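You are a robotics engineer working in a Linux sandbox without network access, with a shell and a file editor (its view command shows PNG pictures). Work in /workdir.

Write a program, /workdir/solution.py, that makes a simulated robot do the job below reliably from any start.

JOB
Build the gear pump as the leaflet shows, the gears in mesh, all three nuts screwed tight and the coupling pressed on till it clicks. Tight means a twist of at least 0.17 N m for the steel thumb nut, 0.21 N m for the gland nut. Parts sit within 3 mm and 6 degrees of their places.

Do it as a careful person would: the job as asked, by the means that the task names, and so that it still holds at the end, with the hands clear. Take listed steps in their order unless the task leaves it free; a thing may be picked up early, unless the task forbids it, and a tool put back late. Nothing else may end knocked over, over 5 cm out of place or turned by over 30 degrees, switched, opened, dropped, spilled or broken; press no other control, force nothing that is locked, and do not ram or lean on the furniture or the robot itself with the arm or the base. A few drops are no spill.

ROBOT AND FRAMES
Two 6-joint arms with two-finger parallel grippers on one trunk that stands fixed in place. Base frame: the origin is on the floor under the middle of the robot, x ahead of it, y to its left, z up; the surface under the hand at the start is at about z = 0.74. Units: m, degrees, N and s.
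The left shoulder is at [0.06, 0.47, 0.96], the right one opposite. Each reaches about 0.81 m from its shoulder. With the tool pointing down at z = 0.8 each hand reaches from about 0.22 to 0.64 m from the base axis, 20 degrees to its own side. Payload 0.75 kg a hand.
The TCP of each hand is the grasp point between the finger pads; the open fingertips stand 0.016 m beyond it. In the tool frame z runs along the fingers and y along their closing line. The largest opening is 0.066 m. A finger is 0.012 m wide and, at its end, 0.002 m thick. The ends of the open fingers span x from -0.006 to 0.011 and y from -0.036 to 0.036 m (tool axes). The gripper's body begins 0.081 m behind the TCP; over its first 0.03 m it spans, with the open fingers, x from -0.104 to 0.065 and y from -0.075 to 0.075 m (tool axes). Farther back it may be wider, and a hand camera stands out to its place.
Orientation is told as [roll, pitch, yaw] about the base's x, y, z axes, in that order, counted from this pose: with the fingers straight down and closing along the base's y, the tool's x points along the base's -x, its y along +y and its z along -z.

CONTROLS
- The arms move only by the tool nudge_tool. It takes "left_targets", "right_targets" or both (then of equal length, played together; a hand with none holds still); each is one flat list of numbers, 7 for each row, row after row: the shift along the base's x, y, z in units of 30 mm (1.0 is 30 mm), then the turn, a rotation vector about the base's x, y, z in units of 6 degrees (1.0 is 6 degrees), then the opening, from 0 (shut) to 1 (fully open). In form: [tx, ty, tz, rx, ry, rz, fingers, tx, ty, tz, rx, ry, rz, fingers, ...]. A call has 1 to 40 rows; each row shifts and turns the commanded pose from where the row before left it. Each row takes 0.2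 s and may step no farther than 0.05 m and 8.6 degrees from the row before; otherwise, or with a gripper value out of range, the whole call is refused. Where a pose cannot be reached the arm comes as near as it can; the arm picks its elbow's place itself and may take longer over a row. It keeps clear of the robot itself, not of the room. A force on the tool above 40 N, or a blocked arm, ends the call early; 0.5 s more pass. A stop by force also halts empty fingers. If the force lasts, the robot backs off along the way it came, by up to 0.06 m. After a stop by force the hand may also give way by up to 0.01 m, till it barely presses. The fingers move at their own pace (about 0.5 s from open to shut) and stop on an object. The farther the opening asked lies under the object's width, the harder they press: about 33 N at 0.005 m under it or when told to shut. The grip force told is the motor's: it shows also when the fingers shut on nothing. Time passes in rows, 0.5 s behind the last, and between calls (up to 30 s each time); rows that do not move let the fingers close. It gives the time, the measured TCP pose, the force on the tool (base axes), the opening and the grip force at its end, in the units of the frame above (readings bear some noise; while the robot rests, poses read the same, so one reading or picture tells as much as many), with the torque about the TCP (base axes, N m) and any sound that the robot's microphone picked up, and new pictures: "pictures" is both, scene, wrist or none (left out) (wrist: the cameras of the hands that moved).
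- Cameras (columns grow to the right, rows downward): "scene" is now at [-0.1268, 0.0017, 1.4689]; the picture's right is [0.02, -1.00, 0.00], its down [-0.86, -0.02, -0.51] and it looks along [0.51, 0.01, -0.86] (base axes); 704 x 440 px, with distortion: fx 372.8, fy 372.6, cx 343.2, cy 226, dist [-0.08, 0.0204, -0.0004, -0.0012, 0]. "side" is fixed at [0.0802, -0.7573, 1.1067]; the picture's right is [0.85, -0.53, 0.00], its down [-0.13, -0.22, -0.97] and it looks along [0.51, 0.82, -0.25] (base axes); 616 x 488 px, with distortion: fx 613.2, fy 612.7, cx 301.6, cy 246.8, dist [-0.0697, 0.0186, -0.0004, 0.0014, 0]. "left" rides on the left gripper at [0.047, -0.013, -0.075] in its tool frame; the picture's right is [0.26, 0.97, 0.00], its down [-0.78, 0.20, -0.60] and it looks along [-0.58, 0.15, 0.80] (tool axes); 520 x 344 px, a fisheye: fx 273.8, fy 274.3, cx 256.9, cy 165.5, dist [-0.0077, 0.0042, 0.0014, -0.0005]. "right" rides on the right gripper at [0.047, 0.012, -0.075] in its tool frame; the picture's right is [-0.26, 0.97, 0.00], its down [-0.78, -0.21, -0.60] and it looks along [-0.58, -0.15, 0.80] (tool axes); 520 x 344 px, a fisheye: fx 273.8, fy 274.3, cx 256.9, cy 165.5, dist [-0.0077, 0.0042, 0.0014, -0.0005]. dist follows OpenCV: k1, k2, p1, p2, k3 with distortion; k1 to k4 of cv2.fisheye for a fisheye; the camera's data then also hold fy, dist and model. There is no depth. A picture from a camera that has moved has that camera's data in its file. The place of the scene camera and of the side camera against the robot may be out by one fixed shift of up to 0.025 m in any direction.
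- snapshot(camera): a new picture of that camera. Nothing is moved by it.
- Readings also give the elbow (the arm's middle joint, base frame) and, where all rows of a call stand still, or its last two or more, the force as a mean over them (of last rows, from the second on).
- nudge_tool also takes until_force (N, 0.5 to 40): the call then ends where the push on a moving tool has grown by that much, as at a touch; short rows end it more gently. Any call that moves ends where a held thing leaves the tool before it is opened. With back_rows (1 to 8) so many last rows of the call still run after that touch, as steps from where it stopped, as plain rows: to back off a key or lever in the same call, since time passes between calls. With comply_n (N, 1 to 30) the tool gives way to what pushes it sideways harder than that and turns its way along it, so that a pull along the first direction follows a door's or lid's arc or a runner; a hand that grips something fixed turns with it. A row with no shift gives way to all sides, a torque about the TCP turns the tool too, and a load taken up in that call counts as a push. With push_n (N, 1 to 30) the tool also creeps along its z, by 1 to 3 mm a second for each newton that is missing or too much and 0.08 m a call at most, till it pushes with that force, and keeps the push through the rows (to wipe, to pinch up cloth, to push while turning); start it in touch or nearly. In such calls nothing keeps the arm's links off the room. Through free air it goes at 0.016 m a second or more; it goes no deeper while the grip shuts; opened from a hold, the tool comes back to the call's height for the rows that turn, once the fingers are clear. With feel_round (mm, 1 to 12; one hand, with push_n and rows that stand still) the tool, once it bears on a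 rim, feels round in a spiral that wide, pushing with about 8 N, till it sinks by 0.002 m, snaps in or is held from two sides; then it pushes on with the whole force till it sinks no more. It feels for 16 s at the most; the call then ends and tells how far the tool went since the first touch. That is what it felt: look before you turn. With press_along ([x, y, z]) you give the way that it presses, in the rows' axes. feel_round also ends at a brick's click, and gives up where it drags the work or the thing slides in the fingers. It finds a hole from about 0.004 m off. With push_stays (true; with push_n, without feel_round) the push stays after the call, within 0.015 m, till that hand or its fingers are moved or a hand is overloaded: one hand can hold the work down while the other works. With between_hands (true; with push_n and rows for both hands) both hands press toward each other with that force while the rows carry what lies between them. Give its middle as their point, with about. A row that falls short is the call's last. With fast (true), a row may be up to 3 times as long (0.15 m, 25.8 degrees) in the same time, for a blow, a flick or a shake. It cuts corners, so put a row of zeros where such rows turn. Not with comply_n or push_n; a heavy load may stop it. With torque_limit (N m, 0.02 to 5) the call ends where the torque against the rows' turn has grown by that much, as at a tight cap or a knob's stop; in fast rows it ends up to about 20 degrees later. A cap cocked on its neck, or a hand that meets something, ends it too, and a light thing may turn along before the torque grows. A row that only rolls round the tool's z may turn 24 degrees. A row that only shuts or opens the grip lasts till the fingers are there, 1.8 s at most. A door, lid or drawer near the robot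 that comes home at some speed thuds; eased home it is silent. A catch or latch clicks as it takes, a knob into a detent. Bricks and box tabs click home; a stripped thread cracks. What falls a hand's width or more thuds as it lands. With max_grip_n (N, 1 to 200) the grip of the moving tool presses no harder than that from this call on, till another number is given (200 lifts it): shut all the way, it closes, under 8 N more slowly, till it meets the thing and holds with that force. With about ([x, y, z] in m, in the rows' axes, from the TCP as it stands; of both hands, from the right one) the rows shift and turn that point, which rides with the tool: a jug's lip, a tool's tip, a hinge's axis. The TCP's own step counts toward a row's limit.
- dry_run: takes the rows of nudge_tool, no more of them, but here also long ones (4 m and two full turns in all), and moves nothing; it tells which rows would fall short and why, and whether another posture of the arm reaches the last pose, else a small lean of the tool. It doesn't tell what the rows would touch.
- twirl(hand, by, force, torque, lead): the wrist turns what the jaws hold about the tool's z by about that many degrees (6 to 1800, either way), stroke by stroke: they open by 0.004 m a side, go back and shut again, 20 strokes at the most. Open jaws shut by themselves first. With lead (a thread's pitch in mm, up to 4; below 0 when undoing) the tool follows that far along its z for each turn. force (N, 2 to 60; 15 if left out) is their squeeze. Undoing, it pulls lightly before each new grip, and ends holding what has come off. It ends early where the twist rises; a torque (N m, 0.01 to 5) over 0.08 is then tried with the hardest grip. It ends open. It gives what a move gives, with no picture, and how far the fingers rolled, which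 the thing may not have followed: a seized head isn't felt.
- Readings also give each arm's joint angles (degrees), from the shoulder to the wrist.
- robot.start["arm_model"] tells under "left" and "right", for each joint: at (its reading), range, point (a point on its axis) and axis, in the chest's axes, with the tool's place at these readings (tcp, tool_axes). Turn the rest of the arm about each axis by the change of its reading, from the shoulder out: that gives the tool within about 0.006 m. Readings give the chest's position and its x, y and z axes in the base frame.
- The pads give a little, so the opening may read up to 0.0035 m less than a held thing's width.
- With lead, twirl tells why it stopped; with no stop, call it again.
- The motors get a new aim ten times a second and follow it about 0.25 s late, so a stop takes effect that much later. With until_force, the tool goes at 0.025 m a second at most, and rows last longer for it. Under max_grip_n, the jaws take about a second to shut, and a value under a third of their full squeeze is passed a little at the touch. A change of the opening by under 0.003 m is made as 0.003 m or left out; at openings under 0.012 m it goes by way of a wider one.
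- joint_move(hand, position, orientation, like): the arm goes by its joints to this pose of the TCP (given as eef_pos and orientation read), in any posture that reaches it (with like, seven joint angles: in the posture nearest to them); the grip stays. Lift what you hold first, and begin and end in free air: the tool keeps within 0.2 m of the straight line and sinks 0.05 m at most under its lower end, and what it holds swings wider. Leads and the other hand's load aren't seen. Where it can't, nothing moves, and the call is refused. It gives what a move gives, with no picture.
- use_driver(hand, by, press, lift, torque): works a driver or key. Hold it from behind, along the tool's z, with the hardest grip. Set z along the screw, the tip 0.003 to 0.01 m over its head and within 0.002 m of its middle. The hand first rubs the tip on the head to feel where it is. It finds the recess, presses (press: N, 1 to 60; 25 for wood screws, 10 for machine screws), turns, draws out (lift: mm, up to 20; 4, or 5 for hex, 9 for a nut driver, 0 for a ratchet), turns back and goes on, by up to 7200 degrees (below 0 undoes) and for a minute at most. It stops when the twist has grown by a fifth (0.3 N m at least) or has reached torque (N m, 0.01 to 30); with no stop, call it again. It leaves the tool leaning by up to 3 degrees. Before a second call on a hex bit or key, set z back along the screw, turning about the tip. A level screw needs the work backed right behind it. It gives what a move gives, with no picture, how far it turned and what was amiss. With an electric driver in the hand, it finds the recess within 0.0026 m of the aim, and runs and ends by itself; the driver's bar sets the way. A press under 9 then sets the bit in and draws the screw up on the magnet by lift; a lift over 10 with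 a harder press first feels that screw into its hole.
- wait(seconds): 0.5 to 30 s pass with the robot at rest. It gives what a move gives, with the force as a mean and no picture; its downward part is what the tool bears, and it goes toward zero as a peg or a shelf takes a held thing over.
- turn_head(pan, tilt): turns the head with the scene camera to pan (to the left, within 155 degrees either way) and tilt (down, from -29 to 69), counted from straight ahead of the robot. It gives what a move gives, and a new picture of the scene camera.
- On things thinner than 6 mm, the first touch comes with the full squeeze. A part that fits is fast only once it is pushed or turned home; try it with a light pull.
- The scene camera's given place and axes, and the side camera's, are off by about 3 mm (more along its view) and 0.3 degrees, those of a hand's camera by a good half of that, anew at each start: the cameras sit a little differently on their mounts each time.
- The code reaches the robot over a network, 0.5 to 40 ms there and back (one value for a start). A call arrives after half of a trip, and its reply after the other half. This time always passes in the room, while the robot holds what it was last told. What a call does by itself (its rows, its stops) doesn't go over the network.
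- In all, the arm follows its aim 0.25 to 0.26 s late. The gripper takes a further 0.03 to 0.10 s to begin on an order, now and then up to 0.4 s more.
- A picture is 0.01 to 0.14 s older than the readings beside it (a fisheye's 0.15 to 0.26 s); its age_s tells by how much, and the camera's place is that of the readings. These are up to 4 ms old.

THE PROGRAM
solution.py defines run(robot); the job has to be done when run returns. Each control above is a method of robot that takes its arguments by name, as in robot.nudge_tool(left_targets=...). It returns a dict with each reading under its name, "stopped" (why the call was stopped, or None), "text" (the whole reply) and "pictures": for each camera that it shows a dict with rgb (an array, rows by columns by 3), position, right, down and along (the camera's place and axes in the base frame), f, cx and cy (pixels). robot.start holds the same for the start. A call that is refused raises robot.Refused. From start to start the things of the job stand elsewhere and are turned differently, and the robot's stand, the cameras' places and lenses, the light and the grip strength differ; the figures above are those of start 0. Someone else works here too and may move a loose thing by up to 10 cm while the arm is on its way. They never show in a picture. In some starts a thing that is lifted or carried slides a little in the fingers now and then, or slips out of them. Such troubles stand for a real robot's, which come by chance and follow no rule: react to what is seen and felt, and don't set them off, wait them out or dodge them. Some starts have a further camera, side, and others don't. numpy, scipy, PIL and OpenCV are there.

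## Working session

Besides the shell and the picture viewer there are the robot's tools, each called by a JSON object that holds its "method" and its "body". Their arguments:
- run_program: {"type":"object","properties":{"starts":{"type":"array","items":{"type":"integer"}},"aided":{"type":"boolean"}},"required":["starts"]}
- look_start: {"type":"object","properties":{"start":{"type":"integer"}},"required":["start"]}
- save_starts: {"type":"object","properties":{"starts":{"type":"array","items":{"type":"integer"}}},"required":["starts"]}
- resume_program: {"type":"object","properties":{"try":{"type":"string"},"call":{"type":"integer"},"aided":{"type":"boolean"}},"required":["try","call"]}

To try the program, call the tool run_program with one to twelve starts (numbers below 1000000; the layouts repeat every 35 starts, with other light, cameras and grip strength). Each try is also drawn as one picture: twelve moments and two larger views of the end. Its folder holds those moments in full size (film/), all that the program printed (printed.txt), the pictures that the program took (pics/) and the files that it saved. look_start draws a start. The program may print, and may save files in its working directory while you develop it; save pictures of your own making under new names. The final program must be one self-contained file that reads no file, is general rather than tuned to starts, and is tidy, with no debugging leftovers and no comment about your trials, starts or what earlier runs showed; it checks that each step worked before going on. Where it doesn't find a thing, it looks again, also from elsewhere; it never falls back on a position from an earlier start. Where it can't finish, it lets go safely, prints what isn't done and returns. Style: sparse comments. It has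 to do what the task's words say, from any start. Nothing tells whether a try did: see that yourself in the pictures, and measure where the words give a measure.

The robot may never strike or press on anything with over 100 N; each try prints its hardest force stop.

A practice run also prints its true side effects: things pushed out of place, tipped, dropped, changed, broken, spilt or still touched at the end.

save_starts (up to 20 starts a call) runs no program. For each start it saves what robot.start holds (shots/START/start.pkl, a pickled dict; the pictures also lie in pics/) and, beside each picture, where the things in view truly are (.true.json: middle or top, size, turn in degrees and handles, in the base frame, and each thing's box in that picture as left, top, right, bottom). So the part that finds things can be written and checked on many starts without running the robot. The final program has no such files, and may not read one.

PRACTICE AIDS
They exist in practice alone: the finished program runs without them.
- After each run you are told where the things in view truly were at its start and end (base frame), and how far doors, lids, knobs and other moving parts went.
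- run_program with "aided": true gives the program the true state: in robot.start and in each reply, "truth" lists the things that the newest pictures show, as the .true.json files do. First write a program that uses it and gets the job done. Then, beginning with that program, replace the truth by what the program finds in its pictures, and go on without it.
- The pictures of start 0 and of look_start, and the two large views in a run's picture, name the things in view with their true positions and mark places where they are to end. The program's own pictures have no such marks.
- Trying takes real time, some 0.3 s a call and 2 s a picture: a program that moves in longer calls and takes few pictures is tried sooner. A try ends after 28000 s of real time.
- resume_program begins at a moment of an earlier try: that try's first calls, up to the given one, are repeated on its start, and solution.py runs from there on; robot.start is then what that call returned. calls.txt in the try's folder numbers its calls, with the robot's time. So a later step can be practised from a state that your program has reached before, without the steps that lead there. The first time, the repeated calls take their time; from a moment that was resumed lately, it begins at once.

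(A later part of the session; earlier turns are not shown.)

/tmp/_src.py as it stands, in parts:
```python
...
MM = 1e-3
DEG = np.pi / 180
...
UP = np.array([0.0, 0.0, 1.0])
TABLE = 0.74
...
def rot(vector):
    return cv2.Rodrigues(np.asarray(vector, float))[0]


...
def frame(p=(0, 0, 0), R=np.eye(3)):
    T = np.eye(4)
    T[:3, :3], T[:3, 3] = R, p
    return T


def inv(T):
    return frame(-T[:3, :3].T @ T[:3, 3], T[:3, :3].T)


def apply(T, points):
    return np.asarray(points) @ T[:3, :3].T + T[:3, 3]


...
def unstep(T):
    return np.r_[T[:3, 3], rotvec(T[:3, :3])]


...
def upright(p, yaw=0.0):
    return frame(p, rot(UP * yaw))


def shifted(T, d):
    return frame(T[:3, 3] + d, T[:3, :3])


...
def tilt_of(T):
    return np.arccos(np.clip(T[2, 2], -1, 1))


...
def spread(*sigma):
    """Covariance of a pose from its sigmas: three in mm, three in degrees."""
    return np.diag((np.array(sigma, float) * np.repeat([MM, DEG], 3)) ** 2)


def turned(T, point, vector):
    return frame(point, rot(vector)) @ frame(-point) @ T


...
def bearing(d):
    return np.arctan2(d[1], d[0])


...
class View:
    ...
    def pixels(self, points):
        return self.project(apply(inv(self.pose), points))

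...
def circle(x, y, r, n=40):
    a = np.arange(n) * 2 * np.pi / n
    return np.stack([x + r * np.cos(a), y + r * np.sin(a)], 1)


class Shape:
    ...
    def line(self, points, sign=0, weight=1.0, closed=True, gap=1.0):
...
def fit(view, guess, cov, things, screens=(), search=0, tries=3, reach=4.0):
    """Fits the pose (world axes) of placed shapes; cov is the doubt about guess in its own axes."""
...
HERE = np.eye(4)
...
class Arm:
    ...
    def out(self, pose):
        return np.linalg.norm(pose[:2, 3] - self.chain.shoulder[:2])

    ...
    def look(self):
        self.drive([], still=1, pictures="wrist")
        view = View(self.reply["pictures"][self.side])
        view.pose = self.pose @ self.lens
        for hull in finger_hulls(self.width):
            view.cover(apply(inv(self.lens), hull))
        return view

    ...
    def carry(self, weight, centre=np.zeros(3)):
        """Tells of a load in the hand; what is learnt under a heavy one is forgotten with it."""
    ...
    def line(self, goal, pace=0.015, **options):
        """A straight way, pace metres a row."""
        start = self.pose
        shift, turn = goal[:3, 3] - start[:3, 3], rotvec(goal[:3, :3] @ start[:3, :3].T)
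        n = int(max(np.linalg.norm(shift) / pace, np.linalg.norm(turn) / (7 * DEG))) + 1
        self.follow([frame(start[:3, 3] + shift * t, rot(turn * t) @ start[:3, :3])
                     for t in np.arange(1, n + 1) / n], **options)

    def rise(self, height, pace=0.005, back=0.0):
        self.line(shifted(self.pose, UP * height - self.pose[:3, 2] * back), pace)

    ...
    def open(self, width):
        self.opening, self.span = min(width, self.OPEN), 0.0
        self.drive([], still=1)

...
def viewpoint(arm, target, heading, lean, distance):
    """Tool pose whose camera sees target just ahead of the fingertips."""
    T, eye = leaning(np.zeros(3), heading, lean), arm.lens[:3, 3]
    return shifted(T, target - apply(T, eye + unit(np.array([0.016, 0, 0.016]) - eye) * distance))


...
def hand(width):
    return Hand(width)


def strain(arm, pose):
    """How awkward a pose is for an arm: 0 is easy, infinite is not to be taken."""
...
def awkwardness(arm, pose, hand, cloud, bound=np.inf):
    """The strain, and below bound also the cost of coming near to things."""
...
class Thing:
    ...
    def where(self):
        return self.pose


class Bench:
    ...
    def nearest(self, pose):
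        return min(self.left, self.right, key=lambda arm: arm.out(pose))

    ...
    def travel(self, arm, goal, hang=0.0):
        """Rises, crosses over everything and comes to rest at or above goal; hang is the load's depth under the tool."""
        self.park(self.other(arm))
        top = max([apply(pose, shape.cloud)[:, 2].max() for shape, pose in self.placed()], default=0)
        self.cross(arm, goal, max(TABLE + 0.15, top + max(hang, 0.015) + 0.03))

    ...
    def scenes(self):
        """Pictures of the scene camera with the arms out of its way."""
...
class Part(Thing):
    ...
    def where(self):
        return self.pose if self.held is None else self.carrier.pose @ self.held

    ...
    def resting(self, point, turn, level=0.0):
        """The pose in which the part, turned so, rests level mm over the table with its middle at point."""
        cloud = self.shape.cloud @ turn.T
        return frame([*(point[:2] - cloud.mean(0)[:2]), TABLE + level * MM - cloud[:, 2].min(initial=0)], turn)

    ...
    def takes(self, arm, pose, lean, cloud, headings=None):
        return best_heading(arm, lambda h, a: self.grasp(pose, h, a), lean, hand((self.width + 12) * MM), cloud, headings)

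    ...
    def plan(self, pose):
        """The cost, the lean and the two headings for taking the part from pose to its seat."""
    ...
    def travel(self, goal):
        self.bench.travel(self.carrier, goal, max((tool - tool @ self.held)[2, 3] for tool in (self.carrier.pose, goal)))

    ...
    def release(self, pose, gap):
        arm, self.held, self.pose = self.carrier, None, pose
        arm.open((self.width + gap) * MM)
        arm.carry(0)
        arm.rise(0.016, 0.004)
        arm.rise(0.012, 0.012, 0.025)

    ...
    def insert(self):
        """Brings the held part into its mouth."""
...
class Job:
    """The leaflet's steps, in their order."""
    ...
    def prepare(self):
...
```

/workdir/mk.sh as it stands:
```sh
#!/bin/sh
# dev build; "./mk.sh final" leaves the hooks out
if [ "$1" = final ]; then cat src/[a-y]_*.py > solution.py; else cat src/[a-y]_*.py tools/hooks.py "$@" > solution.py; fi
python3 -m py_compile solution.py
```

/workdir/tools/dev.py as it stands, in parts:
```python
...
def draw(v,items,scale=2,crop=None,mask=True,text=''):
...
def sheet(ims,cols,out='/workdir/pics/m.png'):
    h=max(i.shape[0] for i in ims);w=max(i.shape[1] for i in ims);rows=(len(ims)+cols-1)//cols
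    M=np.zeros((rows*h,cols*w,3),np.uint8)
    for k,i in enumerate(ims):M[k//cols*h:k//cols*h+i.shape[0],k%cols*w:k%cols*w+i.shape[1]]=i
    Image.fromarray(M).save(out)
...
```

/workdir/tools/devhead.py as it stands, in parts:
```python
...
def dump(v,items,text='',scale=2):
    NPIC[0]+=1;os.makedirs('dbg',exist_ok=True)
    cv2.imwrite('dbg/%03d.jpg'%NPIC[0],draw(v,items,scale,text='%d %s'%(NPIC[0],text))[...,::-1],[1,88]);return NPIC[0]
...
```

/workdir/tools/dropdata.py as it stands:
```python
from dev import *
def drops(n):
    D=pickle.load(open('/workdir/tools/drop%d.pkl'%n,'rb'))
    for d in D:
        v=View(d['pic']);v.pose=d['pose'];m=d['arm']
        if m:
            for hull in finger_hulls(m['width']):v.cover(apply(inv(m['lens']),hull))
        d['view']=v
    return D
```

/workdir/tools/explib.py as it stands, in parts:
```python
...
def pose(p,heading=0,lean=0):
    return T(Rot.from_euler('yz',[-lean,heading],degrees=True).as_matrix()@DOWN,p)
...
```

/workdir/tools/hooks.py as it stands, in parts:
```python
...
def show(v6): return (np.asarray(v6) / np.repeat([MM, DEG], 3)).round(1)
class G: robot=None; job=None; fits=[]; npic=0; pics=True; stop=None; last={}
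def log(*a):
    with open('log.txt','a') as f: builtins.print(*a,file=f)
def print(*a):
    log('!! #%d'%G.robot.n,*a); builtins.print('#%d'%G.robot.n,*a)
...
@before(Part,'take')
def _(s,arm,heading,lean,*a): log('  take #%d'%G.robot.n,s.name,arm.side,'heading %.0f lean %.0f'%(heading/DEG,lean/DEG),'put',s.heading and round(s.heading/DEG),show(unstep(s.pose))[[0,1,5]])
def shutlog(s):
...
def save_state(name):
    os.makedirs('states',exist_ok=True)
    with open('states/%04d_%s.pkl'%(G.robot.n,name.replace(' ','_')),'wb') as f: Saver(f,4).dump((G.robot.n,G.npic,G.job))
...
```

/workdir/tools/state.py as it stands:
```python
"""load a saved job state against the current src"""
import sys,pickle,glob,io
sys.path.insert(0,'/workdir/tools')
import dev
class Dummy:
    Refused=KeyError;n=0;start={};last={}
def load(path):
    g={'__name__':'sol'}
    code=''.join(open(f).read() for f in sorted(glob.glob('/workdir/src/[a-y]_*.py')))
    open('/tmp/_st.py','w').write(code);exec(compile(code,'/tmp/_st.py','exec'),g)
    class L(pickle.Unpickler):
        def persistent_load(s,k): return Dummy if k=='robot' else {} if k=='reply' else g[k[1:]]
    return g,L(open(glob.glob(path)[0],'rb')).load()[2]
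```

View /workdir/pics/thumb.png

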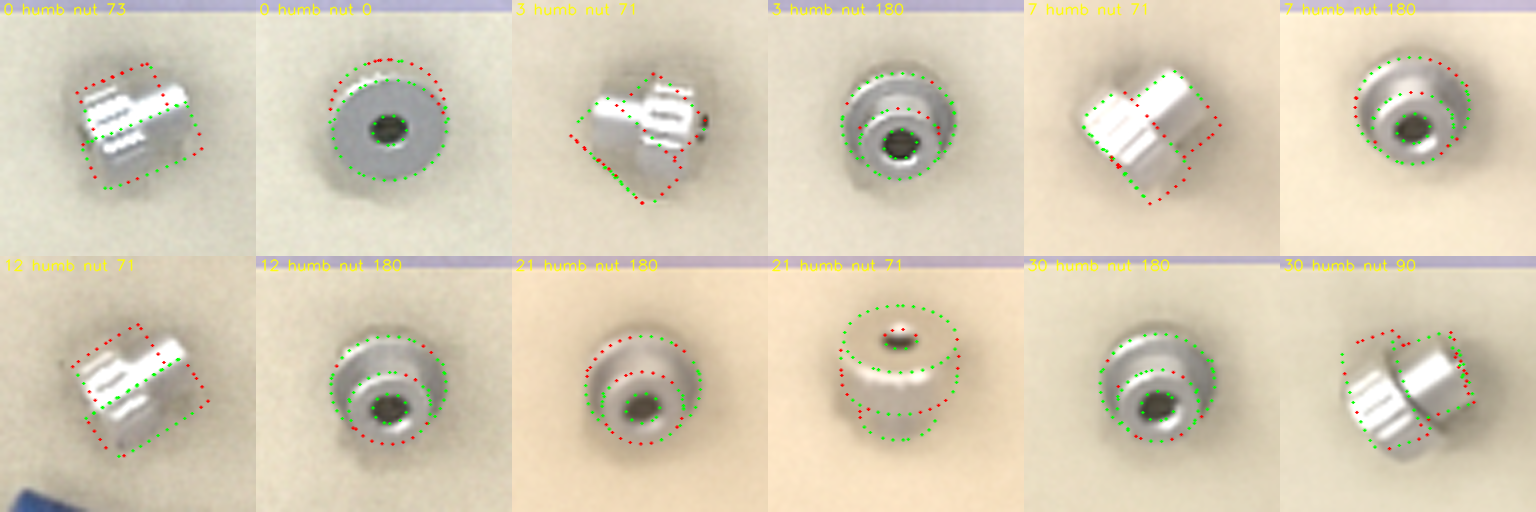

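```bash
cd /workdir; ls -l --time-style=full-iso runs/050_start*/calls.txt runs/049_start39/calls.txt; grep -h "LIES" runs/050_start*/log.txt | grep -E "gear \[|pin" | grep -v case; grep -h DROP runs/050_start*/log.txt | grep -E "gear|pin" | cut -c1-40; cat tools/sub.py
```

```text
-rw-r--r-- 1 agent agent 23479 1970-01-01 00:00:00.000000000 +0000 runs/049_start39/calls.txt
-rw-r--r-- 1 agent agent  6193 1970-01-01 00:00:00.000000000 +0000 runs/050_start0/calls.txt
-rw-r--r-- 1 agent agent  6285 1970-01-01 00:00:00.000000000 +0000 runs/050_start12/calls.txt
-rw-r--r-- 1 agent agent  6218 1970-01-01 00:00:00.000000000 +0000 runs/050_start21/calls.txt
-rw-r--r-- 1 agent agent  6124 1970-01-01 00:00:00.000000000 +0000 runs/050_start3/calls.txt
-rw-r--r-- 1 agent agent  5710 1970-01-01 00:00:00.000000000 +0000 runs/050_start30/calls.txt
-rw-r--r-- 1 agent agent  5942 1970-01-01 00:00:00.000000000 +0000 runs/050_start7/calls.txt
LIES dowel pin [0.585, 0.25, 0.76] 0 -83.0 [0.742, 0.779]
LIES dowel pin [0.585, 0.202, 0.76] 0 -101.0 [0.742, 0.779]
LIES drive gear [0.585, 0.427, 0.752] 102 174.0 [0.724, 0.78]
LIES idler gear [0.585, 0.304, 0.766] 0 -79.0 [0.744, 0.787]
LIES dowel pin [0.593, 0.249, 0.774] 0 -89.0 [0.756, 0.793]
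LIES dowel pin [0.585, 0.202, 0.76] 0 -101.0 [0.742, 0.779]
LIES drive gear [0.57, 0.321, 0.763] 114 128.0 [0.733, 0.793]
LIES idler gear [0.585, 0.304, 0.766] 0 -78.0 [0.744, 0.788]
LIES dowel pin [0.585, 0.251, 0.76] 0 -101.0 [0.742, 0.779]
LIES dowel pin [0.585, 0.202, 0.76] 0 -77.0 [0.742, 0.779]
LIES drive gear [0.591, 0.365, 0.797] 0 -82.0 [0.756, 0.838]
LIES idler gear [0.498, 0.357, 0.754] 90 164.0 [0.734, 0.774]
LIES dowel pin [0.585, 0.25, 0.76] 0 -79.0 [0.742, 0.779]
LIES dowel pin [0.585, 0.202, 0.76] 0 -101.0 [0.742, 0.779]
LIES drive gear [0.585, 0.364, 0.785] 0 -79.0 [0.744, 0.826]
LIES idler gear [0.582, 0.306, 0.771] 68 -89.0 [0.749, 0.793]
LIES dowel pin [0.585, 0.25, 0.76] 0 -101.0 [0.742, 0.779]
LIES dowel pin [0.585, 0.202, 0.76] 0 -85.0 [0.742, 0.779]
LIES drive gear [0.585, 0.364, 0.785] 0 -79.0 [0.744, 0.826]
LIES idler gear [0.587, 0.301, 0.771] 81 -105.0 [0.748, 0.793]
LIES dowel pin [0.585, 0.25, 0.76] 0 -101.0 [0.742, 0.779]
LIES dowel pin [0.585, 0.202, 0.76] 0 -81.0 [0.742, 0.779]
LIES drive gear [0.585, 0.364, 0.785] 0 -79.0 [0.744, 0.826]
LIES idler gear [0.585, 0.304, 0.766] 0 -79.0 [0.744, 0.788]
DROP dowel pin 0.0 [574.6 198.  760.2   
DROP dowel pin 0.03 [574.3 245.9 790.1  
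DROP drive gear 0.0 [574.5 359.  761.8  
DROP idler gear 0.0 [573.6 297.8 760.8  
DROP dowel pin 0.03 [596.7 207.  789.   
DROP dowel pin 0.0 [595.9 254.3 758.3   
DROP drive gear 0.03 [596.6 369.8 793.3 
DROP idler gear 0.0 [596.1 308.4 762.2  
DROP dowel pin 0.0 [586.1 214.3 762.1  -
DROP dowel pin 0.008 [586.3 263.7 770.  
DROP drive gear 0.03 [586.5 377.8 791.3 
DROP idler gear 0.03 [586.5 317.  792.4 
DROP dowel pin 0.03 [587.9 188.1 790.8  
DROP dowel pin 0.0 [586.1 236.7 760.3   
DROP drive gear 0.03 [589.1 350.8 794.1 
DROP dowel pin 0.0 [578.5 212.7 761.1   
DROP dowel pin 0.03 [578.4 261.7 790.8  
DROP drive gear 0.03 [578.3 376.6 792.6 
DROP idler gear 0.008 [579.6 315.  772.8
DROP dowel pin 0.0 [577.6 214.  762.8   
DROP dowel pin 0.0 [577.6 262.7 761.6   
DROP drive gear 0.0 [578.3 376.2 765.1  
DROP idler gear 0.0 [577.3 317.  762.7  
def sub(f,a,b,n=1):
    f='/workdir/'+f;s=open(f).read();assert a in s,(f,a);assert n!=1 or s.count(a)==1,(f,a,s.count(a));open(f,'w').write(s.replace(a,b))
```

```bash
cd /workdir; cat > /tmp/drop2.py <<'E'
def build(s):
    s.prepare()
    b=s.bench; rng=np.random.default_rng(int(abs(b.jig.pose[0,3])*1e7)%1000)
    order=[p for p in s.todo if isinstance(p,Gear)]+[p for p in s.todo if isinstance(p,ThumbNut)]+s.todo[:1]
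    for p in order:
        try:
            racked=isinstance(p,Racked)
            if racked: cost,lean,take,_=p.plan(p.pose); arm=p.arm
            else:
                cloud=b.cloud(p); opts=[(*p.takes(a,p.pose,l*DEG,cloud,[h*DEG]),a,l*DEG) for a in (b.left,b.right) for l in (45,38) for h in range(-130,131,20)]
                cost,take,arm,lean=min(opts,key=lambda o:o[0]-3*o[3]+4*rng.random())
            if cost==np.inf: continue
            p.lean=lean; p.take(arm,take,lean); arm.carry(p.weight,apply(p.held,UP*.008))
            arm.rise(0.02); h=0
            if racked:
                h=rng.choice([0,.008,.03])
                if h: arm.rise(h,.015)
                if rng.random()<.4:
                    arm.rise(.03,.015); arm.line(shifted(arm.pose,[-.05,0,0]))
            else:
                for t in (50,45,40):
                    goal=turned(arm.pose,apply(p.where(),UP*.01),arm.pose[:3,1]*t*DEG); h=t
                    if strain(arm,goal)<np.inf: break
                else: h=-1
                if h>0:
                    arm.line(goal); arm.rise(TABLE+.02-apply(p.where(),UP*.01)[2])
            log('DROP',p.name,h,show(unstep(p.where())))
            p.release(None,8)
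        except Trouble as t:
            print(p.name,t)
            if p.held is not None: p.release(None,8)
    data=[]
    def keep(kind,v,t=None): data.append(dict(kind=kind,sum=int(v.rgb.sum(dtype=float)),pose=v.pose,arm=getattr(v,'arm',None),truth=G.robot.last['truth'],t=t))
    for v in b.scenes(): keep('scene',v)
    off=b.jig.pose[:3,3]-[.575,.03,.74]
    blobs=np.vstack([np.array(t['centre'])+off+np.c_[circle(0,0,.014,12),np.full(12,t['foot_top_z'][1]-t['centre'][2])] for t in data[0]['truth'] if any(k in t['name'] for k in('pin','e gear','r gear','bush','nut'))])
    for t in data[0]['truth']:
        log('LIES',t['name'],t['centre'],t['tilt'],t['yaw'],t['foot_top_z'])
        if not('thumb' in t['name'] or t['tilt']>20 and any(k in t['name'] for k in('pin','gear','bush')) or t['name'].endswith('gear') and t['foot_top_z'][0]>.75): continue
        c=np.array(t['centre'])+off; arm=b.nearest(frame(c))
        for turn,lean in ((0,15),(-60,35),(0,35),(60,35)):
            try:
                goal=viewpoint(arm,c,bearing(c-arm.chain.shoulder)+turn*DEG,lean*DEG,.15); b.travel(arm,goal)
                for up in (0,.02,.04,.06):
                    if awkwardness(arm,shifted(goal,UP*up),hand(arm.OPEN),np.vstack([b.cloud(),blobs]))<np.inf: arm.line(shifted(goal,UP*up),.025); break
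                else: up=None
                log('VIEW',t['name'],turn,lean,up); keep((turn,lean,up),arm.look(),t)
            except Trouble as e: print(t['name'],e)
    for v in b.scenes(): keep('scene',v); break
    pickle.dump(data,open('data.pkl','wb')); save_state('dropped')
Job.build=build
Job.leave=lambda s:None
E
sed -i 's/^def _(s,arm,heading,lean,\*a): log/def _(s,arm,heading,lean,*a,**k): log/' tools/hooks.py; ./mk.sh && python3 tools/mock2.py | tail -3; ./mk.sh /tmp/drop2.py
```

```text
#961 the pump is built
```

{"method": "run_program", "body": {"starts": [1,5,9,14,18,23,27,33], "aided": true}}

```text
start 1: the program ran to its end; ended at 311 s after 194 calls; force stops 0; side effects: none; picture: runs/051_start1/film.png
truly, at the start (base frame, m): dowel pin middle [0.585, 0.25, 0.76], turned -90.0 degrees; dowel pin middle [0.585, 0.202, 0.76], turned -90.0 degrees; carbon bush middle [0.387, 0.159, 0.747], turned -94.0 degrees; carbon bush middle [0.509, 0.17, 0.747], turned -68.0 degrees; gear case middle [0.494, -0.134, 0.748], turned -99.0 degrees; drive gear middle [0.585, 0.364, 0.785], turned -79.0 degrees; idler gear middle [0.585, 0.304, 0.766], turned -79.0 degrees; pump cover middle [0.642, -0.192, 0.752], turned -85.0 degrees; shaft seal middle [0.517, 0.283, 0.747], turned -63.0 degrees; steel thumb nut middle [0.422, -0.124, 0.75], turned -103.0 degrees; steel thumb nut middle [0.359, -0.165, 0.75], turned -108.0 degrees; gland nut middle [0.358, -0.248, 0.75], turned -76.0 degrees; shaft coupling middle [0.405, 0.337, 0.752], turned -57.0 degrees
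truly, at the end (base frame, m): dowel pin middle [0.585, 0.25, 0.76], turned -90.0 degrees; dowel pin middle [0.585, 0.202, 0.76], turned -90.0 degrees; carbon bush middle [0.379, 0.158, 0.748], turned -22.0 degrees; carbon bush middle [0.509, 0.17, 0.747], turned -68.0 degrees; gear case middle [0.494, -0.134, 0.748], turned -99.0 degrees; drive gear middle [0.535, 0.364, 0.781], turned -79.0 degrees; idler gear middle [0.585, 0.304, 0.766], turned -79.0 degrees; pump cover middle [0.642, -0.192, 0.752], turned -85.0 degrees; shaft seal middle [0.517, 0.283, 0.747], turned -63.0 degrees; steel thumb nut middle [0.425, -0.13, 0.75], turned -121.0 degrees; steel thumb nut middle [0.362, -0.173, 0.751], turned -175.0 degrees; gland nut middle [0.358, -0.248, 0.75], turned -76.0 degrees; shaft coupling middle [0.405, 0.337, 0.752], turned -57.0 degrees
#194 not done: bush, bush, dowel pin, dowel pin, gear case, drive gear, idler gear, cover, thumb nut, thumb nut, seal, gland nut, coupling

start 5: the program ran to its end; ended at 270 s after 163 calls; force stops 0; side effects: none; picture: runs/051_start5/film.png
truly, at the start (base frame, m): dowel pin middle [0.585, 0.25, 0.76], turned -90.0 degrees; dowel pin middle [0.585, 0.202, 0.76], turned -90.0 degrees; carbon bush middle [0.43, 0.082, 0.747], turned -83.0 degrees; carbon bush middle [0.373, 0.184, 0.747], turned -74.0 degrees; gear case middle [0.531, -0.209, 0.748], turned -91.0 degrees; drive gear middle [0.585, 0.364, 0.785], turned -79.0 degrees; idler gear middle [0.585, 0.304, 0.766], turned -79.0 degrees; pump cover middle [0.652, -0.167, 0.752], turned -80.0 degrees; shaft seal middle [0.503, 0.219, 0.747], turned -97.0 degrees; steel thumb nut middle [0.46, -0.081, 0.75], turned -98.0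 degrees; steel thumb nut middle [0.333, -0.065, 0.75], turned -74.0 degrees; gland nut middle [0.359, -0.205, 0.75], turned -59.0 degrees; shaft coupling middle [0.51, 0.399, 0.752], turned -106.0 degrees
truly, at the end (base frame, m): dowel pin middle [0.585, 0.25, 0.76], turned -90.0 degrees; dowel pin middle [0.585, 0.202, 0.76], turned -90.0 degrees; carbon bush middle [0.43, 0.082, 0.747], turned -83.0 degrees; carbon bush middle [0.376, 0.174, 0.747], turned -61.0 degrees; gear case middle [0.531, -0.209, 0.748], turned -91.0 degrees; drive gear middle [0.585, 0.364, 0.785], turned -79.0 degrees; idler gear middle [0.585, 0.304, 0.766], turned -79.0 degrees; pump cover middle [0.652, -0.167, 0.752], turned -80.0 degrees; shaft seal middle [0.503, 0.219, 0.747], turned -97.0 degrees; steel thumb nut middle [0.49, -0.153, 0.75], turned -104.0 degrees; steel thumb nut middle [0.334, -0.067, 0.75], turned -74.0 degrees; gland nut middle [0.359, -0.205, 0.75], turned -59.0 degrees; shaft coupling middle [0.51, 0.399, 0.752], turned -106.0 degrees
#97 thumb nut the thumb nut isn't where it was
#163 not done: bush, bush, dowel pin, dowel pin, gear case, drive gear, idler gear, cover, thumb nut, thumb nut, seal, gland nut, coupling

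start 9: the program ran to its end; ended at 270 s after 175 calls; force stops 0; side effects: none; picture: runs/051_start9/film.png
truly, at the start (base frame, m): dowel pin middle [0.585, 0.25, 0.76], turned -90.0 degrees; dowel pin middle [0.585, 0.202, 0.76], turned -90.0 degrees; carbon bush middle [0.383, 0.06, 0.747], turned -71.0 degrees; carbon bush middle [0.497, 0.18, 0.747], turned -57.0 degrees; gear case middle [0.51, -0.162, 0.748], turned -99.0 degrees; drive gear middle [0.585, 0.364, 0.785], turned -79.0 degrees; idler gear middle [0.585, 0.304, 0.766], turned -79.0 degrees; pump cover middle [0.659, -0.118, 0.752], turned -117.0 degrees; shaft seal middle [0.54, 0.246, 0.747], turned -86.0 degrees; steel thumb nut middle [0.403, -0.087, 0.75], turned -111.0 degrees; steel thumb nut middle [0.354, -0.116, 0.75], turned -119.0 degrees; gland nut middle [0.397, -0.288, 0.75], turned -64.0 degrees; shaft coupling middle [0.379, 0.324, 0.752], turned -74.0 degrees
truly, at the end (base frame, m): dowel pin middle [0.585, 0.25, 0.76], turned -90.0 degrees; dowel pin middle [0.585, 0.202, 0.76], turned -90.0 degrees; carbon bush middle [0.383, 0.06, 0.747], turned -70.0 degrees; carbon bush middle [0.497, 0.18, 0.747], turned -57.0 degrees; gear case middle [0.51, -0.162, 0.748], turned -99.0 degrees; drive gear middle [0.585, 0.364, 0.785], turned -79.0 degrees; idler gear middle [0.531, 0.303, 0.762], turned -80.0 degrees; pump cover middle [0.659, -0.118, 0.752], turned -117.0 degrees; shaft seal middle [0.54, 0.246, 0.747], turned -86.0 degrees; steel thumb nut middle [0.408, -0.092, 0.75], turned -120.0 degrees; steel thumb nut middle [0.359, -0.119, 0.75], turned -121.0 degrees; gland nut middle [0.397, -0.288, 0.75], turned -64.0 degrees; shaft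 coupling middle [0.379, 0.324, 0.752], turned -74.0 degrees
#175 not done: bush, bush, dowel pin, dowel pin, gear case, drive gear, idler gear, cover, thumb nut, thumb nut, seal, gland nut, coupling

start 14: the program ran to its end; ended at 339 s after 216 calls; force stops 0; side effects: none; picture: runs/051_start14/film.png
truly, at the start (base frame, m): dowel pin middle [0.585, 0.25, 0.76], turned -90.0 degrees; dowel pin middle [0.585, 0.202, 0.76], turned -90.0 degrees; carbon bush middle [0.398, 0.089, 0.747], turned -77.0 degrees; carbon bush middle [0.505, 0.214, 0.747], turned -107.0 degrees; gear case middle [0.501, -0.146, 0.748], turned -96.0 degrees; drive gear middle [0.585, 0.364, 0.785], turned -79.0 degrees; idler gear middle [0.585, 0.304, 0.766], turned -79.0 degrees; pump cover middle [0.656, -0.183, 0.752], turned -127.0 degrees; shaft seal middle [0.443, 0.21, 0.747], turned -83.0 degrees; steel thumb nut middle [0.483, -0.01, 0.75], turned -108.0 degrees; steel thumb nut middle [0.425, -0.18, 0.75], turned -99.0 degrees; gland nut middle [0.449, -0.278, 0.75], turned -78.0 degrees; shaft coupling middle [0.378, 0.33, 0.752], turned -86.0 degrees
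truly, at the end (base frame, m): dowel pin middle [0.585, 0.25, 0.76], turned -90.0 degrees; dowel pin middle [0.585, 0.202, 0.76], turned -90.0 degrees; carbon bush middle [0.39, 0.085, 0.747], turned -68.0 degrees; carbon bush middle [0.505, 0.214, 0.747], turned -107.0 degrees; gear case middle [0.501, -0.146, 0.748], turned -96.0 degrees; drive gear middle [0.514, 0.393, 0.751], turned 4.0 degrees; idler gear middle [0.626, 0.324, 0.754], turned -143.0 degrees; pump cover middle [0.656, -0.183, 0.752], turned -127.0 degrees; shaft seal middle [0.443, 0.21, 0.747], turned -83.0 degrees; steel thumb nut middle [0.483, -0.01, 0.75], turned -108.0 degrees; steel thumb nut middle [0.427, -0.185, 0.75], turned -126.0 degrees; gland nut middle [0.449, -0.278, 0.75], turned -78.0 degrees; shaft coupling middle [0.378, 0.33, 0.752], turned -86.0 degrees
#216 not done: bush, bush, dowel pin, dowel pin, gear case, drive gear, idler gear, cover, thumb nut, thumb nut, seal, gland nut, coupling

start 18: the program ran to its end; ended at 314 s after 196 calls; force stops 0; side effects: none; picture: runs/051_start18/film.png
truly, at the start (base frame, m): dowel pin middle [0.585, 0.25, 0.76], turned -90.0 degrees; dowel pin middle [0.585, 0.202, 0.76], turned -90.0 degrees; carbon bush middle [0.38, 0.135, 0.747], turned -66.0 degrees; carbon bush middle [0.502, 0.164, 0.747], turned -86.0 degrees; gear case middle [0.515, -0.126, 0.748], turned -80.0 degrees; drive gear middle [0.585, 0.364, 0.785], turned -79.0 degrees; idler gear middle [0.585, 0.304, 0.766], turned -79.0 degrees; pump cover middle [0.655, -0.089, 0.752], turned -118.0 degrees; shaft seal middle [0.397, 0.287, 0.747], turned -109.0 degrees; steel thumb nut middle [0.437, -0.1, 0.75], turned -117.0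 degrees; steel thumb nut middle [0.358, -0.131, 0.75], turned -65.0 degrees; gland nut middle [0.496, -0.268, 0.75], turned -113.0 degrees; shaft coupling middle [0.456, 0.318, 0.752], turned -117.0 degrees
truly, at the end (base frame, m): dowel pin middle [0.585, 0.25, 0.76], turned -90.0 degrees; dowel pin middle [0.585, 0.202, 0.76], turned -90.0 degrees; carbon bush middle [0.38, 0.135, 0.747], turned -66.0 degrees; carbon bush middle [0.505, 0.165, 0.748], turned -47.0 degrees; gear case middle [0.515, -0.126, 0.748], turned -80.0 degrees; drive gear middle [0.536, 0.364, 0.781], turned -79.0 degrees; idler gear middle [0.535, 0.305, 0.762], turned -79.0 degrees; pump cover middle [0.655, -0.089, 0.752], turned -118.0 degrees; shaft seal middle [0.397, 0.287, 0.747], turned -109.0 degrees; steel thumb nut middle [0.429, -0.098, 0.75], turned -137.0 degrees; steel thumb nut middle [0.361, -0.137, 0.75], turned -33.0 degrees; gland nut middle [0.496, -0.268, 0.75], turned -113.0 degrees; shaft coupling middle [0.456, 0.318, 0.752], turned -117.0 degrees
#196 not done: bush, bush, dowel pin, dowel pin, gear case, drive gear, idler gear, cover, thumb nut, thumb nut, seal, gland nut, coupling

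start 23: the program ran to its end; ended at 275 s after 172 calls; force stops 0; side effects: none; picture: runs/051_start23/film.png
truly, at the start (base frame, m): dowel pin middle [0.585, 0.25, 0.76], turned -90.0 degrees; dowel pin middle [0.585, 0.202, 0.76], turned -90.0 degrees; carbon bush middle [0.52, 0.169, 0.747], turned -85.0 degrees; carbon bush middle [0.372, 0.152, 0.747], turned -51.0 degrees; gear case middle [0.499, -0.11, 0.748], turned -96.0 degrees; drive gear middle [0.585, 0.364, 0.785], turned -79.0 degrees; idler gear middle [0.585, 0.304, 0.766], turned -79.0 degrees; pump cover middle [0.62, -0.143, 0.752], turned -67.0 degrees; shaft seal middle [0.448, 0.185, 0.747], turned -97.0 degrees; steel thumb nut middle [0.392, -0.067, 0.75], turned -56.0 degrees; steel thumb nut middle [0.481, -0.237, 0.75], turned -116.0 degrees; gland nut middle [0.362, -0.176, 0.75], turned -90.0 degrees; shaft coupling middle [0.377, 0.323, 0.752], turned -77.0 degrees
truly, at the end (base frame, m): dowel pin middle [0.585, 0.25, 0.76], turned -90.0 degrees; dowel pin middle [0.585, 0.202, 0.76], turned -90.0 degrees; carbon bush middle [0.52, 0.169, 0.747], turned -85.0 degrees; carbon bush middle [0.37, 0.144, 0.747], turned -48.0 degrees; gear case middle [0.499, -0.11, 0.748], turned -96.0 degrees; drive gear middle [0.585, 0.364, 0.785], turned -77.0 degrees; idler gear middle [0.585, 0.304, 0.766], turned -66.0 degrees; pump cover middle [0.62, -0.143, 0.752], turned -67.0 degrees; shaft seal middle [0.448, 0.185, 0.747], turned -97.0 degrees; steel thumb nut middle [0.395, -0.072, 0.75], turned -69.0 degrees; steel thumb nut middle [0.48, -0.228, 0.751], turned -160.0 degrees; gland nut middle [0.362, -0.176, 0.75], turned -90.0 degrees; shaft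 coupling middle [0.377, 0.323, 0.752], turned -77.0 degrees
#172 not done: bush, bush, dowel pin, dowel pin, gear case, drive gear, idler gear, cover, thumb nut, thumb nut, seal, gland nut, coupling

start 27: the program ran to its end; ended at 360 s after 231 calls; force stops 0; side effects: none; picture: runs/051_start27/film.png
truly, at the start (base frame, m): dowel pin middle [0.585, 0.25, 0.76], turned -90.0 degrees; dowel pin middle [0.585, 0.202, 0.76], turned -90.0 degrees; carbon bush middle [0.438, 0.193, 0.747], turned -102.0 degrees; carbon bush middle [0.547, 0.132, 0.747], turned -103.0 degrees; gear case middle [0.502, -0.207, 0.748], turned -89.0 degrees; drive gear middle [0.585, 0.364, 0.785], turned -79.0 degrees; idler gear middle [0.585, 0.304, 0.766], turned -79.0 degrees; pump cover middle [0.651, -0.185, 0.752], turned -119.0 degrees; shaft seal middle [0.482, 0.225, 0.747], turned -104.0 degrees; steel thumb nut middle [0.399, -0.043, 0.75], turned -79.0 degrees; steel thumb nut middle [0.56, -0.256, 0.75], turned -109.0 degrees; gland nut middle [0.544, -0.32, 0.75], turned -98.0 degrees; shaft coupling middle [0.411, 0.236, 0.752], turned -58.0 degrees
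truly, at the end (base frame, m): dowel pin middle [0.585, 0.25, 0.76], turned -90.0 degrees; dowel pin middle [0.585, 0.202, 0.76], turned -90.0 degrees; carbon bush middle [0.438, 0.198, 0.748], turned -174.0 degrees; carbon bush middle [0.547, 0.132, 0.747], turned -103.0 degrees; gear case middle [0.502, -0.207, 0.748], turned -89.0 degrees; drive gear middle [0.488, 0.398, 0.751], turned -137.0 degrees; idler gear middle [0.516, 0.335, 0.757], turned 126.0 degrees; pump cover middle [0.651, -0.185, 0.752], turned -119.0 degrees; shaft seal middle [0.482, 0.225, 0.747], turned -104.0 degrees; steel thumb nut middle [0.398, -0.044, 0.75], turned -79.0 degrees; steel thumb nut middle [0.564, -0.265, 0.751], turned -163.0 degrees; gland nut middle [0.544, -0.32, 0.75], turned -98.0 degrees; shaft coupling middle [0.411, 0.236, 0.752], turned -58.0 degrees
#231 not done: bush, bush, dowel pin, dowel pin, gear case, drive gear, idler gear, cover, thumb nut, thumb nut, seal, gland nut, coupling

start 33: the program ran to its end; ended at 310 s after 197 calls; force stops 0; side effects: none; picture: runs/051_start33/film.png
truly, at the start (base frame, m): dowel pin middle [0.585, 0.25, 0.76], turned -90.0 degrees; dowel pin middle [0.585, 0.202, 0.76], turned -90.0 degrees; carbon bush middle [0.462, 0.172, 0.747], turned -90.0 degrees; carbon bush middle [0.403, 0.167, 0.747], turned -126.0 degrees; gear case middle [0.51, -0.167, 0.748], turned -97.0 degrees; drive gear middle [0.585, 0.364, 0.785], turned -79.0 degrees; idler gear middle [0.585, 0.304, 0.766], turned -79.0 degrees; pump cover middle [0.668, -0.103, 0.752], turned -111.0 degrees; shaft seal middle [0.463, 0.317, 0.747], turned -92.0 degrees; steel thumb nut middle [0.432, -0.122, 0.75], turned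 -102.0 degrees; steel thumb nut middle [0.481, -0.06, 0.75], turned -64.0 degrees; gland nut middle [0.501, -0.303, 0.75], turned -100.0 degrees; shaft coupling middle [0.379, 0.253, 0.752], turned -85.0 degrees
truly, at the end (base frame, m): dowel pin middle [0.585, 0.25, 0.76], turned -90.0 degrees; dowel pin middle [0.585, 0.202, 0.76], turned -90.0 degrees; carbon bush middle [0.465, 0.181, 0.747], turned -103.0 degrees; carbon bush middle [0.403, 0.167, 0.747], turned -126.0 degrees; gear case middle [0.51, -0.167, 0.748], turned -97.0 degrees; drive gear middle [0.535, 0.365, 0.781], turned -78.0 degrees; idler gear middle [0.542, 0.327, 0.754], turned 150.0 degrees; pump cover middle [0.668, -0.103, 0.752], turned -111.0 degrees; shaft seal middle [0.463, 0.317, 0.747], turned -92.0 degrees; steel thumb nut middle [0.444, -0.122, 0.751], turned -104.0 degrees; steel thumb nut middle [0.478, -0.054, 0.75], turned -46.0 degrees; gland nut middle [0.501, -0.303, 0.75], turned -100.0 degrees; shaft coupling middle [0.379, 0.253, 0.752], turned -85.0 degrees
#197 not done: bush, bush, dowel pin, dowel pin, gear case, drive gear, idler gear, cover, thumb nut, thumb nut, seal, gland nut, coupling
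```

```bash
cd /workdir; cat > /tmp/pack.py <<'E'
import sys;sys.path.insert(0,'/workdir/tools')
from dev import *
for n in (1,5,9,14,18,23,27,33):
    d='/workdir/runs/051_start%d'%n
    ims={int(np.array(Image.open(f).convert('RGB')).sum(dtype=float)):f for f in glob.glob(d+'/pics/*.png')}
    D=pickle.load(open(d+'/data.pkl','rb'));out=[]
    for x in D:
        f=ims.get(x['sum'])
        if f is None:print('missing');continue
        p=json.load(open(f[:-4]+'.json'));p['rgb']=np.array(Image.open(f).convert('RGB'));x['pic']=p;out.append(x)
    pickle.dump(out,open('/workdir/tools/drop%d.pkl'%n,'wb'))
    print(n,[(x['t']['name'][-9:],x['t']['tilt']) for x in out if x['t'] and x['kind'][1]==15],[x['kind'][2] for x in out if x['t']])
E
python3 /tmp/pack.py
cat > /tmp/sh.py <<'E'
import sys;sys.path.insert(0,'/workdir/tools')
from dropdata import *
from state import load
ims=[]
for n in (1,5,9,14,18,23,27,33):
    g,job=load('/workdir/runs/051_start%d/states/*dropped*'%n);off=job.bench.jig.pose[:3,3]-[.575,.03,.74]
    for d in drops(n):
        t=d['t']
        if not t or sys.argv[1] not in t['name']:continue
        v=d['view'];u=v.pixels((np.array(t['centre'])+off)[None])[0].astype(int);w=int(sys.argv[2])
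        x0,y0=np.clip(u[0]-w,0,520-2*w),np.clip(u[1]-w,0,344-2*w)
        ims.append(draw(v,[],64/w,(x0,y0,x0+2*w,y0+2*w),text='%d %s'%(n,t['tilt'])))
sheet(ims,12)
E
python3 /tmp/sh.py thumb 40
```

```text
1 [('rbon bush', 90), ('thumb nut', 73), ('thumb nut', 90)] [0, 0, None, 0, 0, 0, None, 0, 0, 0, None, 0]
5 [('thumb nut', 0), ('thumb nut', 0)] [0, 0, 0.06, 0, 0, 0, None, 0]
9 [('thumb nut', 71), ('thumb nut', 71)] [0, 0, 0.06, 0, 0, 0, None, 0]
14 [('rive gear', 101), ('dler gear', 90), ('thumb nut', 0), ('thumb nut', 71)] [0, 0, None, 0, 0, 0, 0.06, 0, 0, 0, 0.02, 0, 0, 0, None, 0]
18 [('rbon bush', 90), ('thumb nut', 71), ('thumb nut', 71)] [0, 0, None, 0, 0, 0, None, 0, 0, 0, None, 0]
23 [('thumb nut', 71), ('thumb nut', 90)] [0, 0, None, 0, 0, 0, None, 0]
27 [('rbon bush', 90), ('rive gear', 101), ('dler gear', 47), ('thumb nut', 0), ('thumb nut', 90)] [0, 0, None, 0, 0, 0, None, 0, 0, 0, None, 0, 0, 0, None, 0, 0, 0, None, 0]
33 [('dler gear', 90), ('thumb nut', 90), ('thumb nut', 71)] [0.02, 0, None, 0, 0, 0, None, 0, 0, 0, 0.02, 0]
```

View /workdir/pics/m.png

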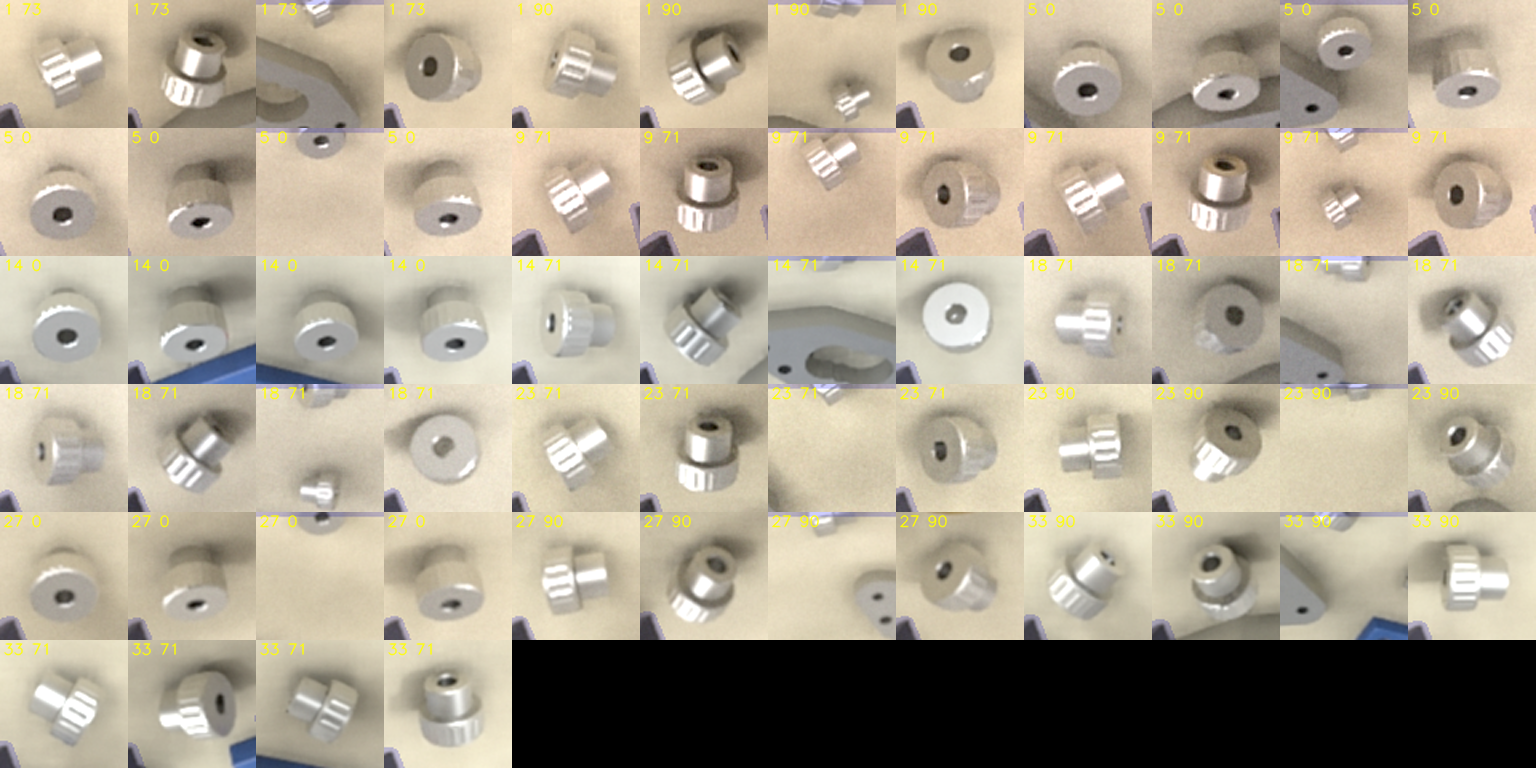

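```bash
cd /workdir; cat > /tmp/ex3.py <<'E'
import sys;sys.path.insert(0,'/workdir/tools')
from dropdata import *
from state import load
import time
TRUE={'bush':'carbon bush','cover':'pump cover','thumb nut':'steel thumb nut','seal':'shaft seal','coupling':'shaft coupling'}
def guesses(self,view,point):
    screens=self.bench.screens(view,self)
    for level, tilt, azimuth in itertools.product(self.levels, (0, *self.rests), np.arange(0, 360, 30) * DEG):
        rest = self.resting(point, rot(UP * azimuth) @ rot([0, tilt * DEG, 0]), level)
        pivot, loose = upright(apply(rest, self.shape.cloud.mean(0)), azimuth), self.askew if tilt else 0.5
        found = fit(view, pivot, spread(4, 4, 1.5 * loose, loose, 2.5 * loose, 12), [(self.shape, inv(pivot) @ rest)],screens, 24, 3)
        found.pose = found.pose @ inv(pivot) @ rest
        yield found
kinds=sys.argv[1].split(',');ims=[]
for n in map(int,sys.argv[2:] or(1,5,9,14,18,23,27,33)):
    g,job=load('/workdir/runs/051_start%d/states/*dropped*'%n);b=job.bench;off=b.jig.pose[:3,3]-[.575,.03,.74]
    rng=np.random.default_rng(n);D=[d for d in drops(n) if d['t']]
    for k in range(0,len(D),4):
        t=D[k]['t']
        if not any(k in t['name'] for k in kinds):continue
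        p=next(p for p in job.todo if TRUE.get(p.name,p.name)==t['name']);c=np.array(t['centre'])+off
        V=[D[k+i]['view'] for i in(0,1,3)];pt=c+np.r_[rng.normal(0,.003,2),0]
        t0=time.time();F=[list(guesses(p,v,pt)) for v in V];S=np.array([[f.support for f in r] for r in F])
        order=np.argsort(-S.sum(0));best=order[0];ax=lambda f:f.pose[:3,2];f=F[S[:,best].argmax()][best]
        alt=next(i for i in order if ax(F[S[:,i].argmax()][i])@ax(f)<.75);a=F[S[:,alt].argmax()][alt]
        mid=apply(f.pose,[0,0,p.shape.cloud[:,2].max()/2])
        print(n,t['name'][-9:],'true tilt',t['tilt'],'| tilt %.0f az'%(tilt_of(f.pose)/DEG),np.array([bearing(ax(r[best])) for r in F]).__mul__(1/DEG).round(),S[:,best],((mid-t['centre']-off)/MM).round(1),'| alt tilt %.0f az %.0f'%(tilt_of(a.pose)/DEG,bearing(ax(a))/DEG),S[:,alt],'%.0fs'%(time.time()-t0),flush=True)
        for v,r in zip(V,F):
            u=v.pixels(mid[None])[0].astype(int);w=110 if 'gear' in t['name'] or 'pin' in t['name'] else 40
            x0,y0=np.clip(u[0]-w,0,520-2*w),np.clip(u[1]-w,0,344-2*w)
            ims.append(draw(v,[(r[best].pose,[(p.shape,HERE)],b.screens(v,p))],(80 if w==40 else 220)/w,(x0,y0,x0+2*w,y0+2*w),text='%d %s %s'%(n,t['name'][-8:],t['tilt'])))
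sheet(ims,9 if w==40 else 3,'/workdir/pics/%s.png'%kinds[0])
E
python3 /tmp/ex3.py thumb,bush
```

```text
1 rbon bush true tilt 90 | tilt 88 az [-110. -112. -112.] [0.94 0.94 0.94] [-1.2  0.8  0. ] | alt tilt 92 az 67 [0.91 0.91 0.93] 4s
1 thumb nut true tilt 73 | tilt 70 az [-35. -48. -48.] [0.45 0.78 0.76] [ 1.9  0.1 -0.8] | alt tilt 73 az 53 [0.33 0.51 0.37] 12s
1 thumb nut true tilt 90 | tilt 89 az [-85. -87. -85.] [0.62 0.81 0.67] [-0.1  1.   0.2] | alt tilt 90 az 94 [0.31 0.53 0.56] 10s
5 thumb nut true tilt 0 | tilt 0 az [128. 118.  73.] [0.73 0.71 0.66] [ 3.4  0.4 -0.1] | alt tilt 178 az -117 [0.47 0.46 0.5 ] 11s
5 thumb nut true tilt 0 | tilt 0 az [ 55. 117.  41.] [0.68 0.71 0.71] [2.6 0.5 0.2] | alt tilt 179 az -26 [0.49 0.41 0.56] 11s
9 thumb nut true tilt 71 | tilt 71 az [-36. -36. -35.] [0.51 0.69 0.69] [-0.4  0.9 -0.6] | alt tilt 93 az -124 [0.47 0.44 0.26] 12s
9 thumb nut true tilt 71 | tilt 71 az [-34. -38. -37.] [0.51 0.68 0.72] [-1.3  1.5 -0.3] | alt tilt 91 az -117 [0.39 0.44 0.36] 11s
14 thumb nut true tilt 0 | tilt 1 az [102. 114. 111.] [0.73 0.71 0.79] [-0.6  0.2 -0.2] | alt tilt 178 az -138 [0.54 0.48 0.59] 13s
14 thumb nut true tilt 71 | tilt 70 az [-85. -88. -86.] [0.71 0.6  0.89] [ 0.4 -0.7  1. ] | alt tilt 72 az 119 [0.49 0.35 0.43] 10s
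18 rbon bush true tilt 90 | tilt 90 az [42. 43. 42.] [0.87 0.92 0.8 ] [-1.   0.7 -0.8] | alt tilt 90 az -137 [0.84 0.93 0.81] 5s
18 thumb nut true tilt 71 | tilt 70 az [129. 130. 131.] [0.5  0.62 0.61] [1.7 0.8 0.3] | alt tilt 70 az 175 [0.35 0.43 0.41] 11s
18 thumb nut true tilt 71 | tilt 72 az [-72. -74. -71.] [0.6  0.58 0.62] [-0.1  1.   0.8] | alt tilt 72 az 161 [0.39 0.39 0.37] 11s
23 thumb nut true tilt 71 | tilt 71 az [-31. -29. -29.] [0.49 0.68 0.68] [-0.3  0.6 -0.5] | alt tilt 69 az -135 [0.28 0.4  0.52] 12s
23 thumb nut true tilt 90 | tilt 89 az [112. 111. 111.] [0.61 0.72 0.66] [ 1.7 -0.3 -0.9] | alt tilt 88 az -76 [0.53 0.43 0.42] 12s
27 rbon bush true tilt 90 | tilt 89 az [-85. -85. -85.] [0.86 0.94 0.93] [-1.4 -0.1 -0.7] | alt tilt 92 az 95 [0.8  0.89 0.95] 5s
27 thumb nut true tilt 0 | tilt 1 az [85. 79. 85.] [0.65 0.57 0.74] [0.5 0.7 0.4] | alt tilt 178 az -110 [0.43 0.41 0.44] 13s
27 thumb nut true tilt 90 | tilt 91 az [-72. -73. -73.] [0.63 0.79 0.61] [ 2.  -2.6 -0.6] | alt tilt 90 az 108 [0.51 0.51 0.38] 12s
33 thumb nut true tilt 90 | tilt 90 az [-14. -12.  -1.] [0.64 0.72 0.5 ] [ 2.   0.2 -0. ] | alt tilt 180 az -52 [0.38 0.46 0.45] 11s
33 thumb nut true tilt 71 | tilt 70 az [95. 94. 95.] [0.56 0.71 0.63] [ 1.8 -0.6 -0.5] | alt tilt 74 az -138 [0.37 0.59 0.49] 12s
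```

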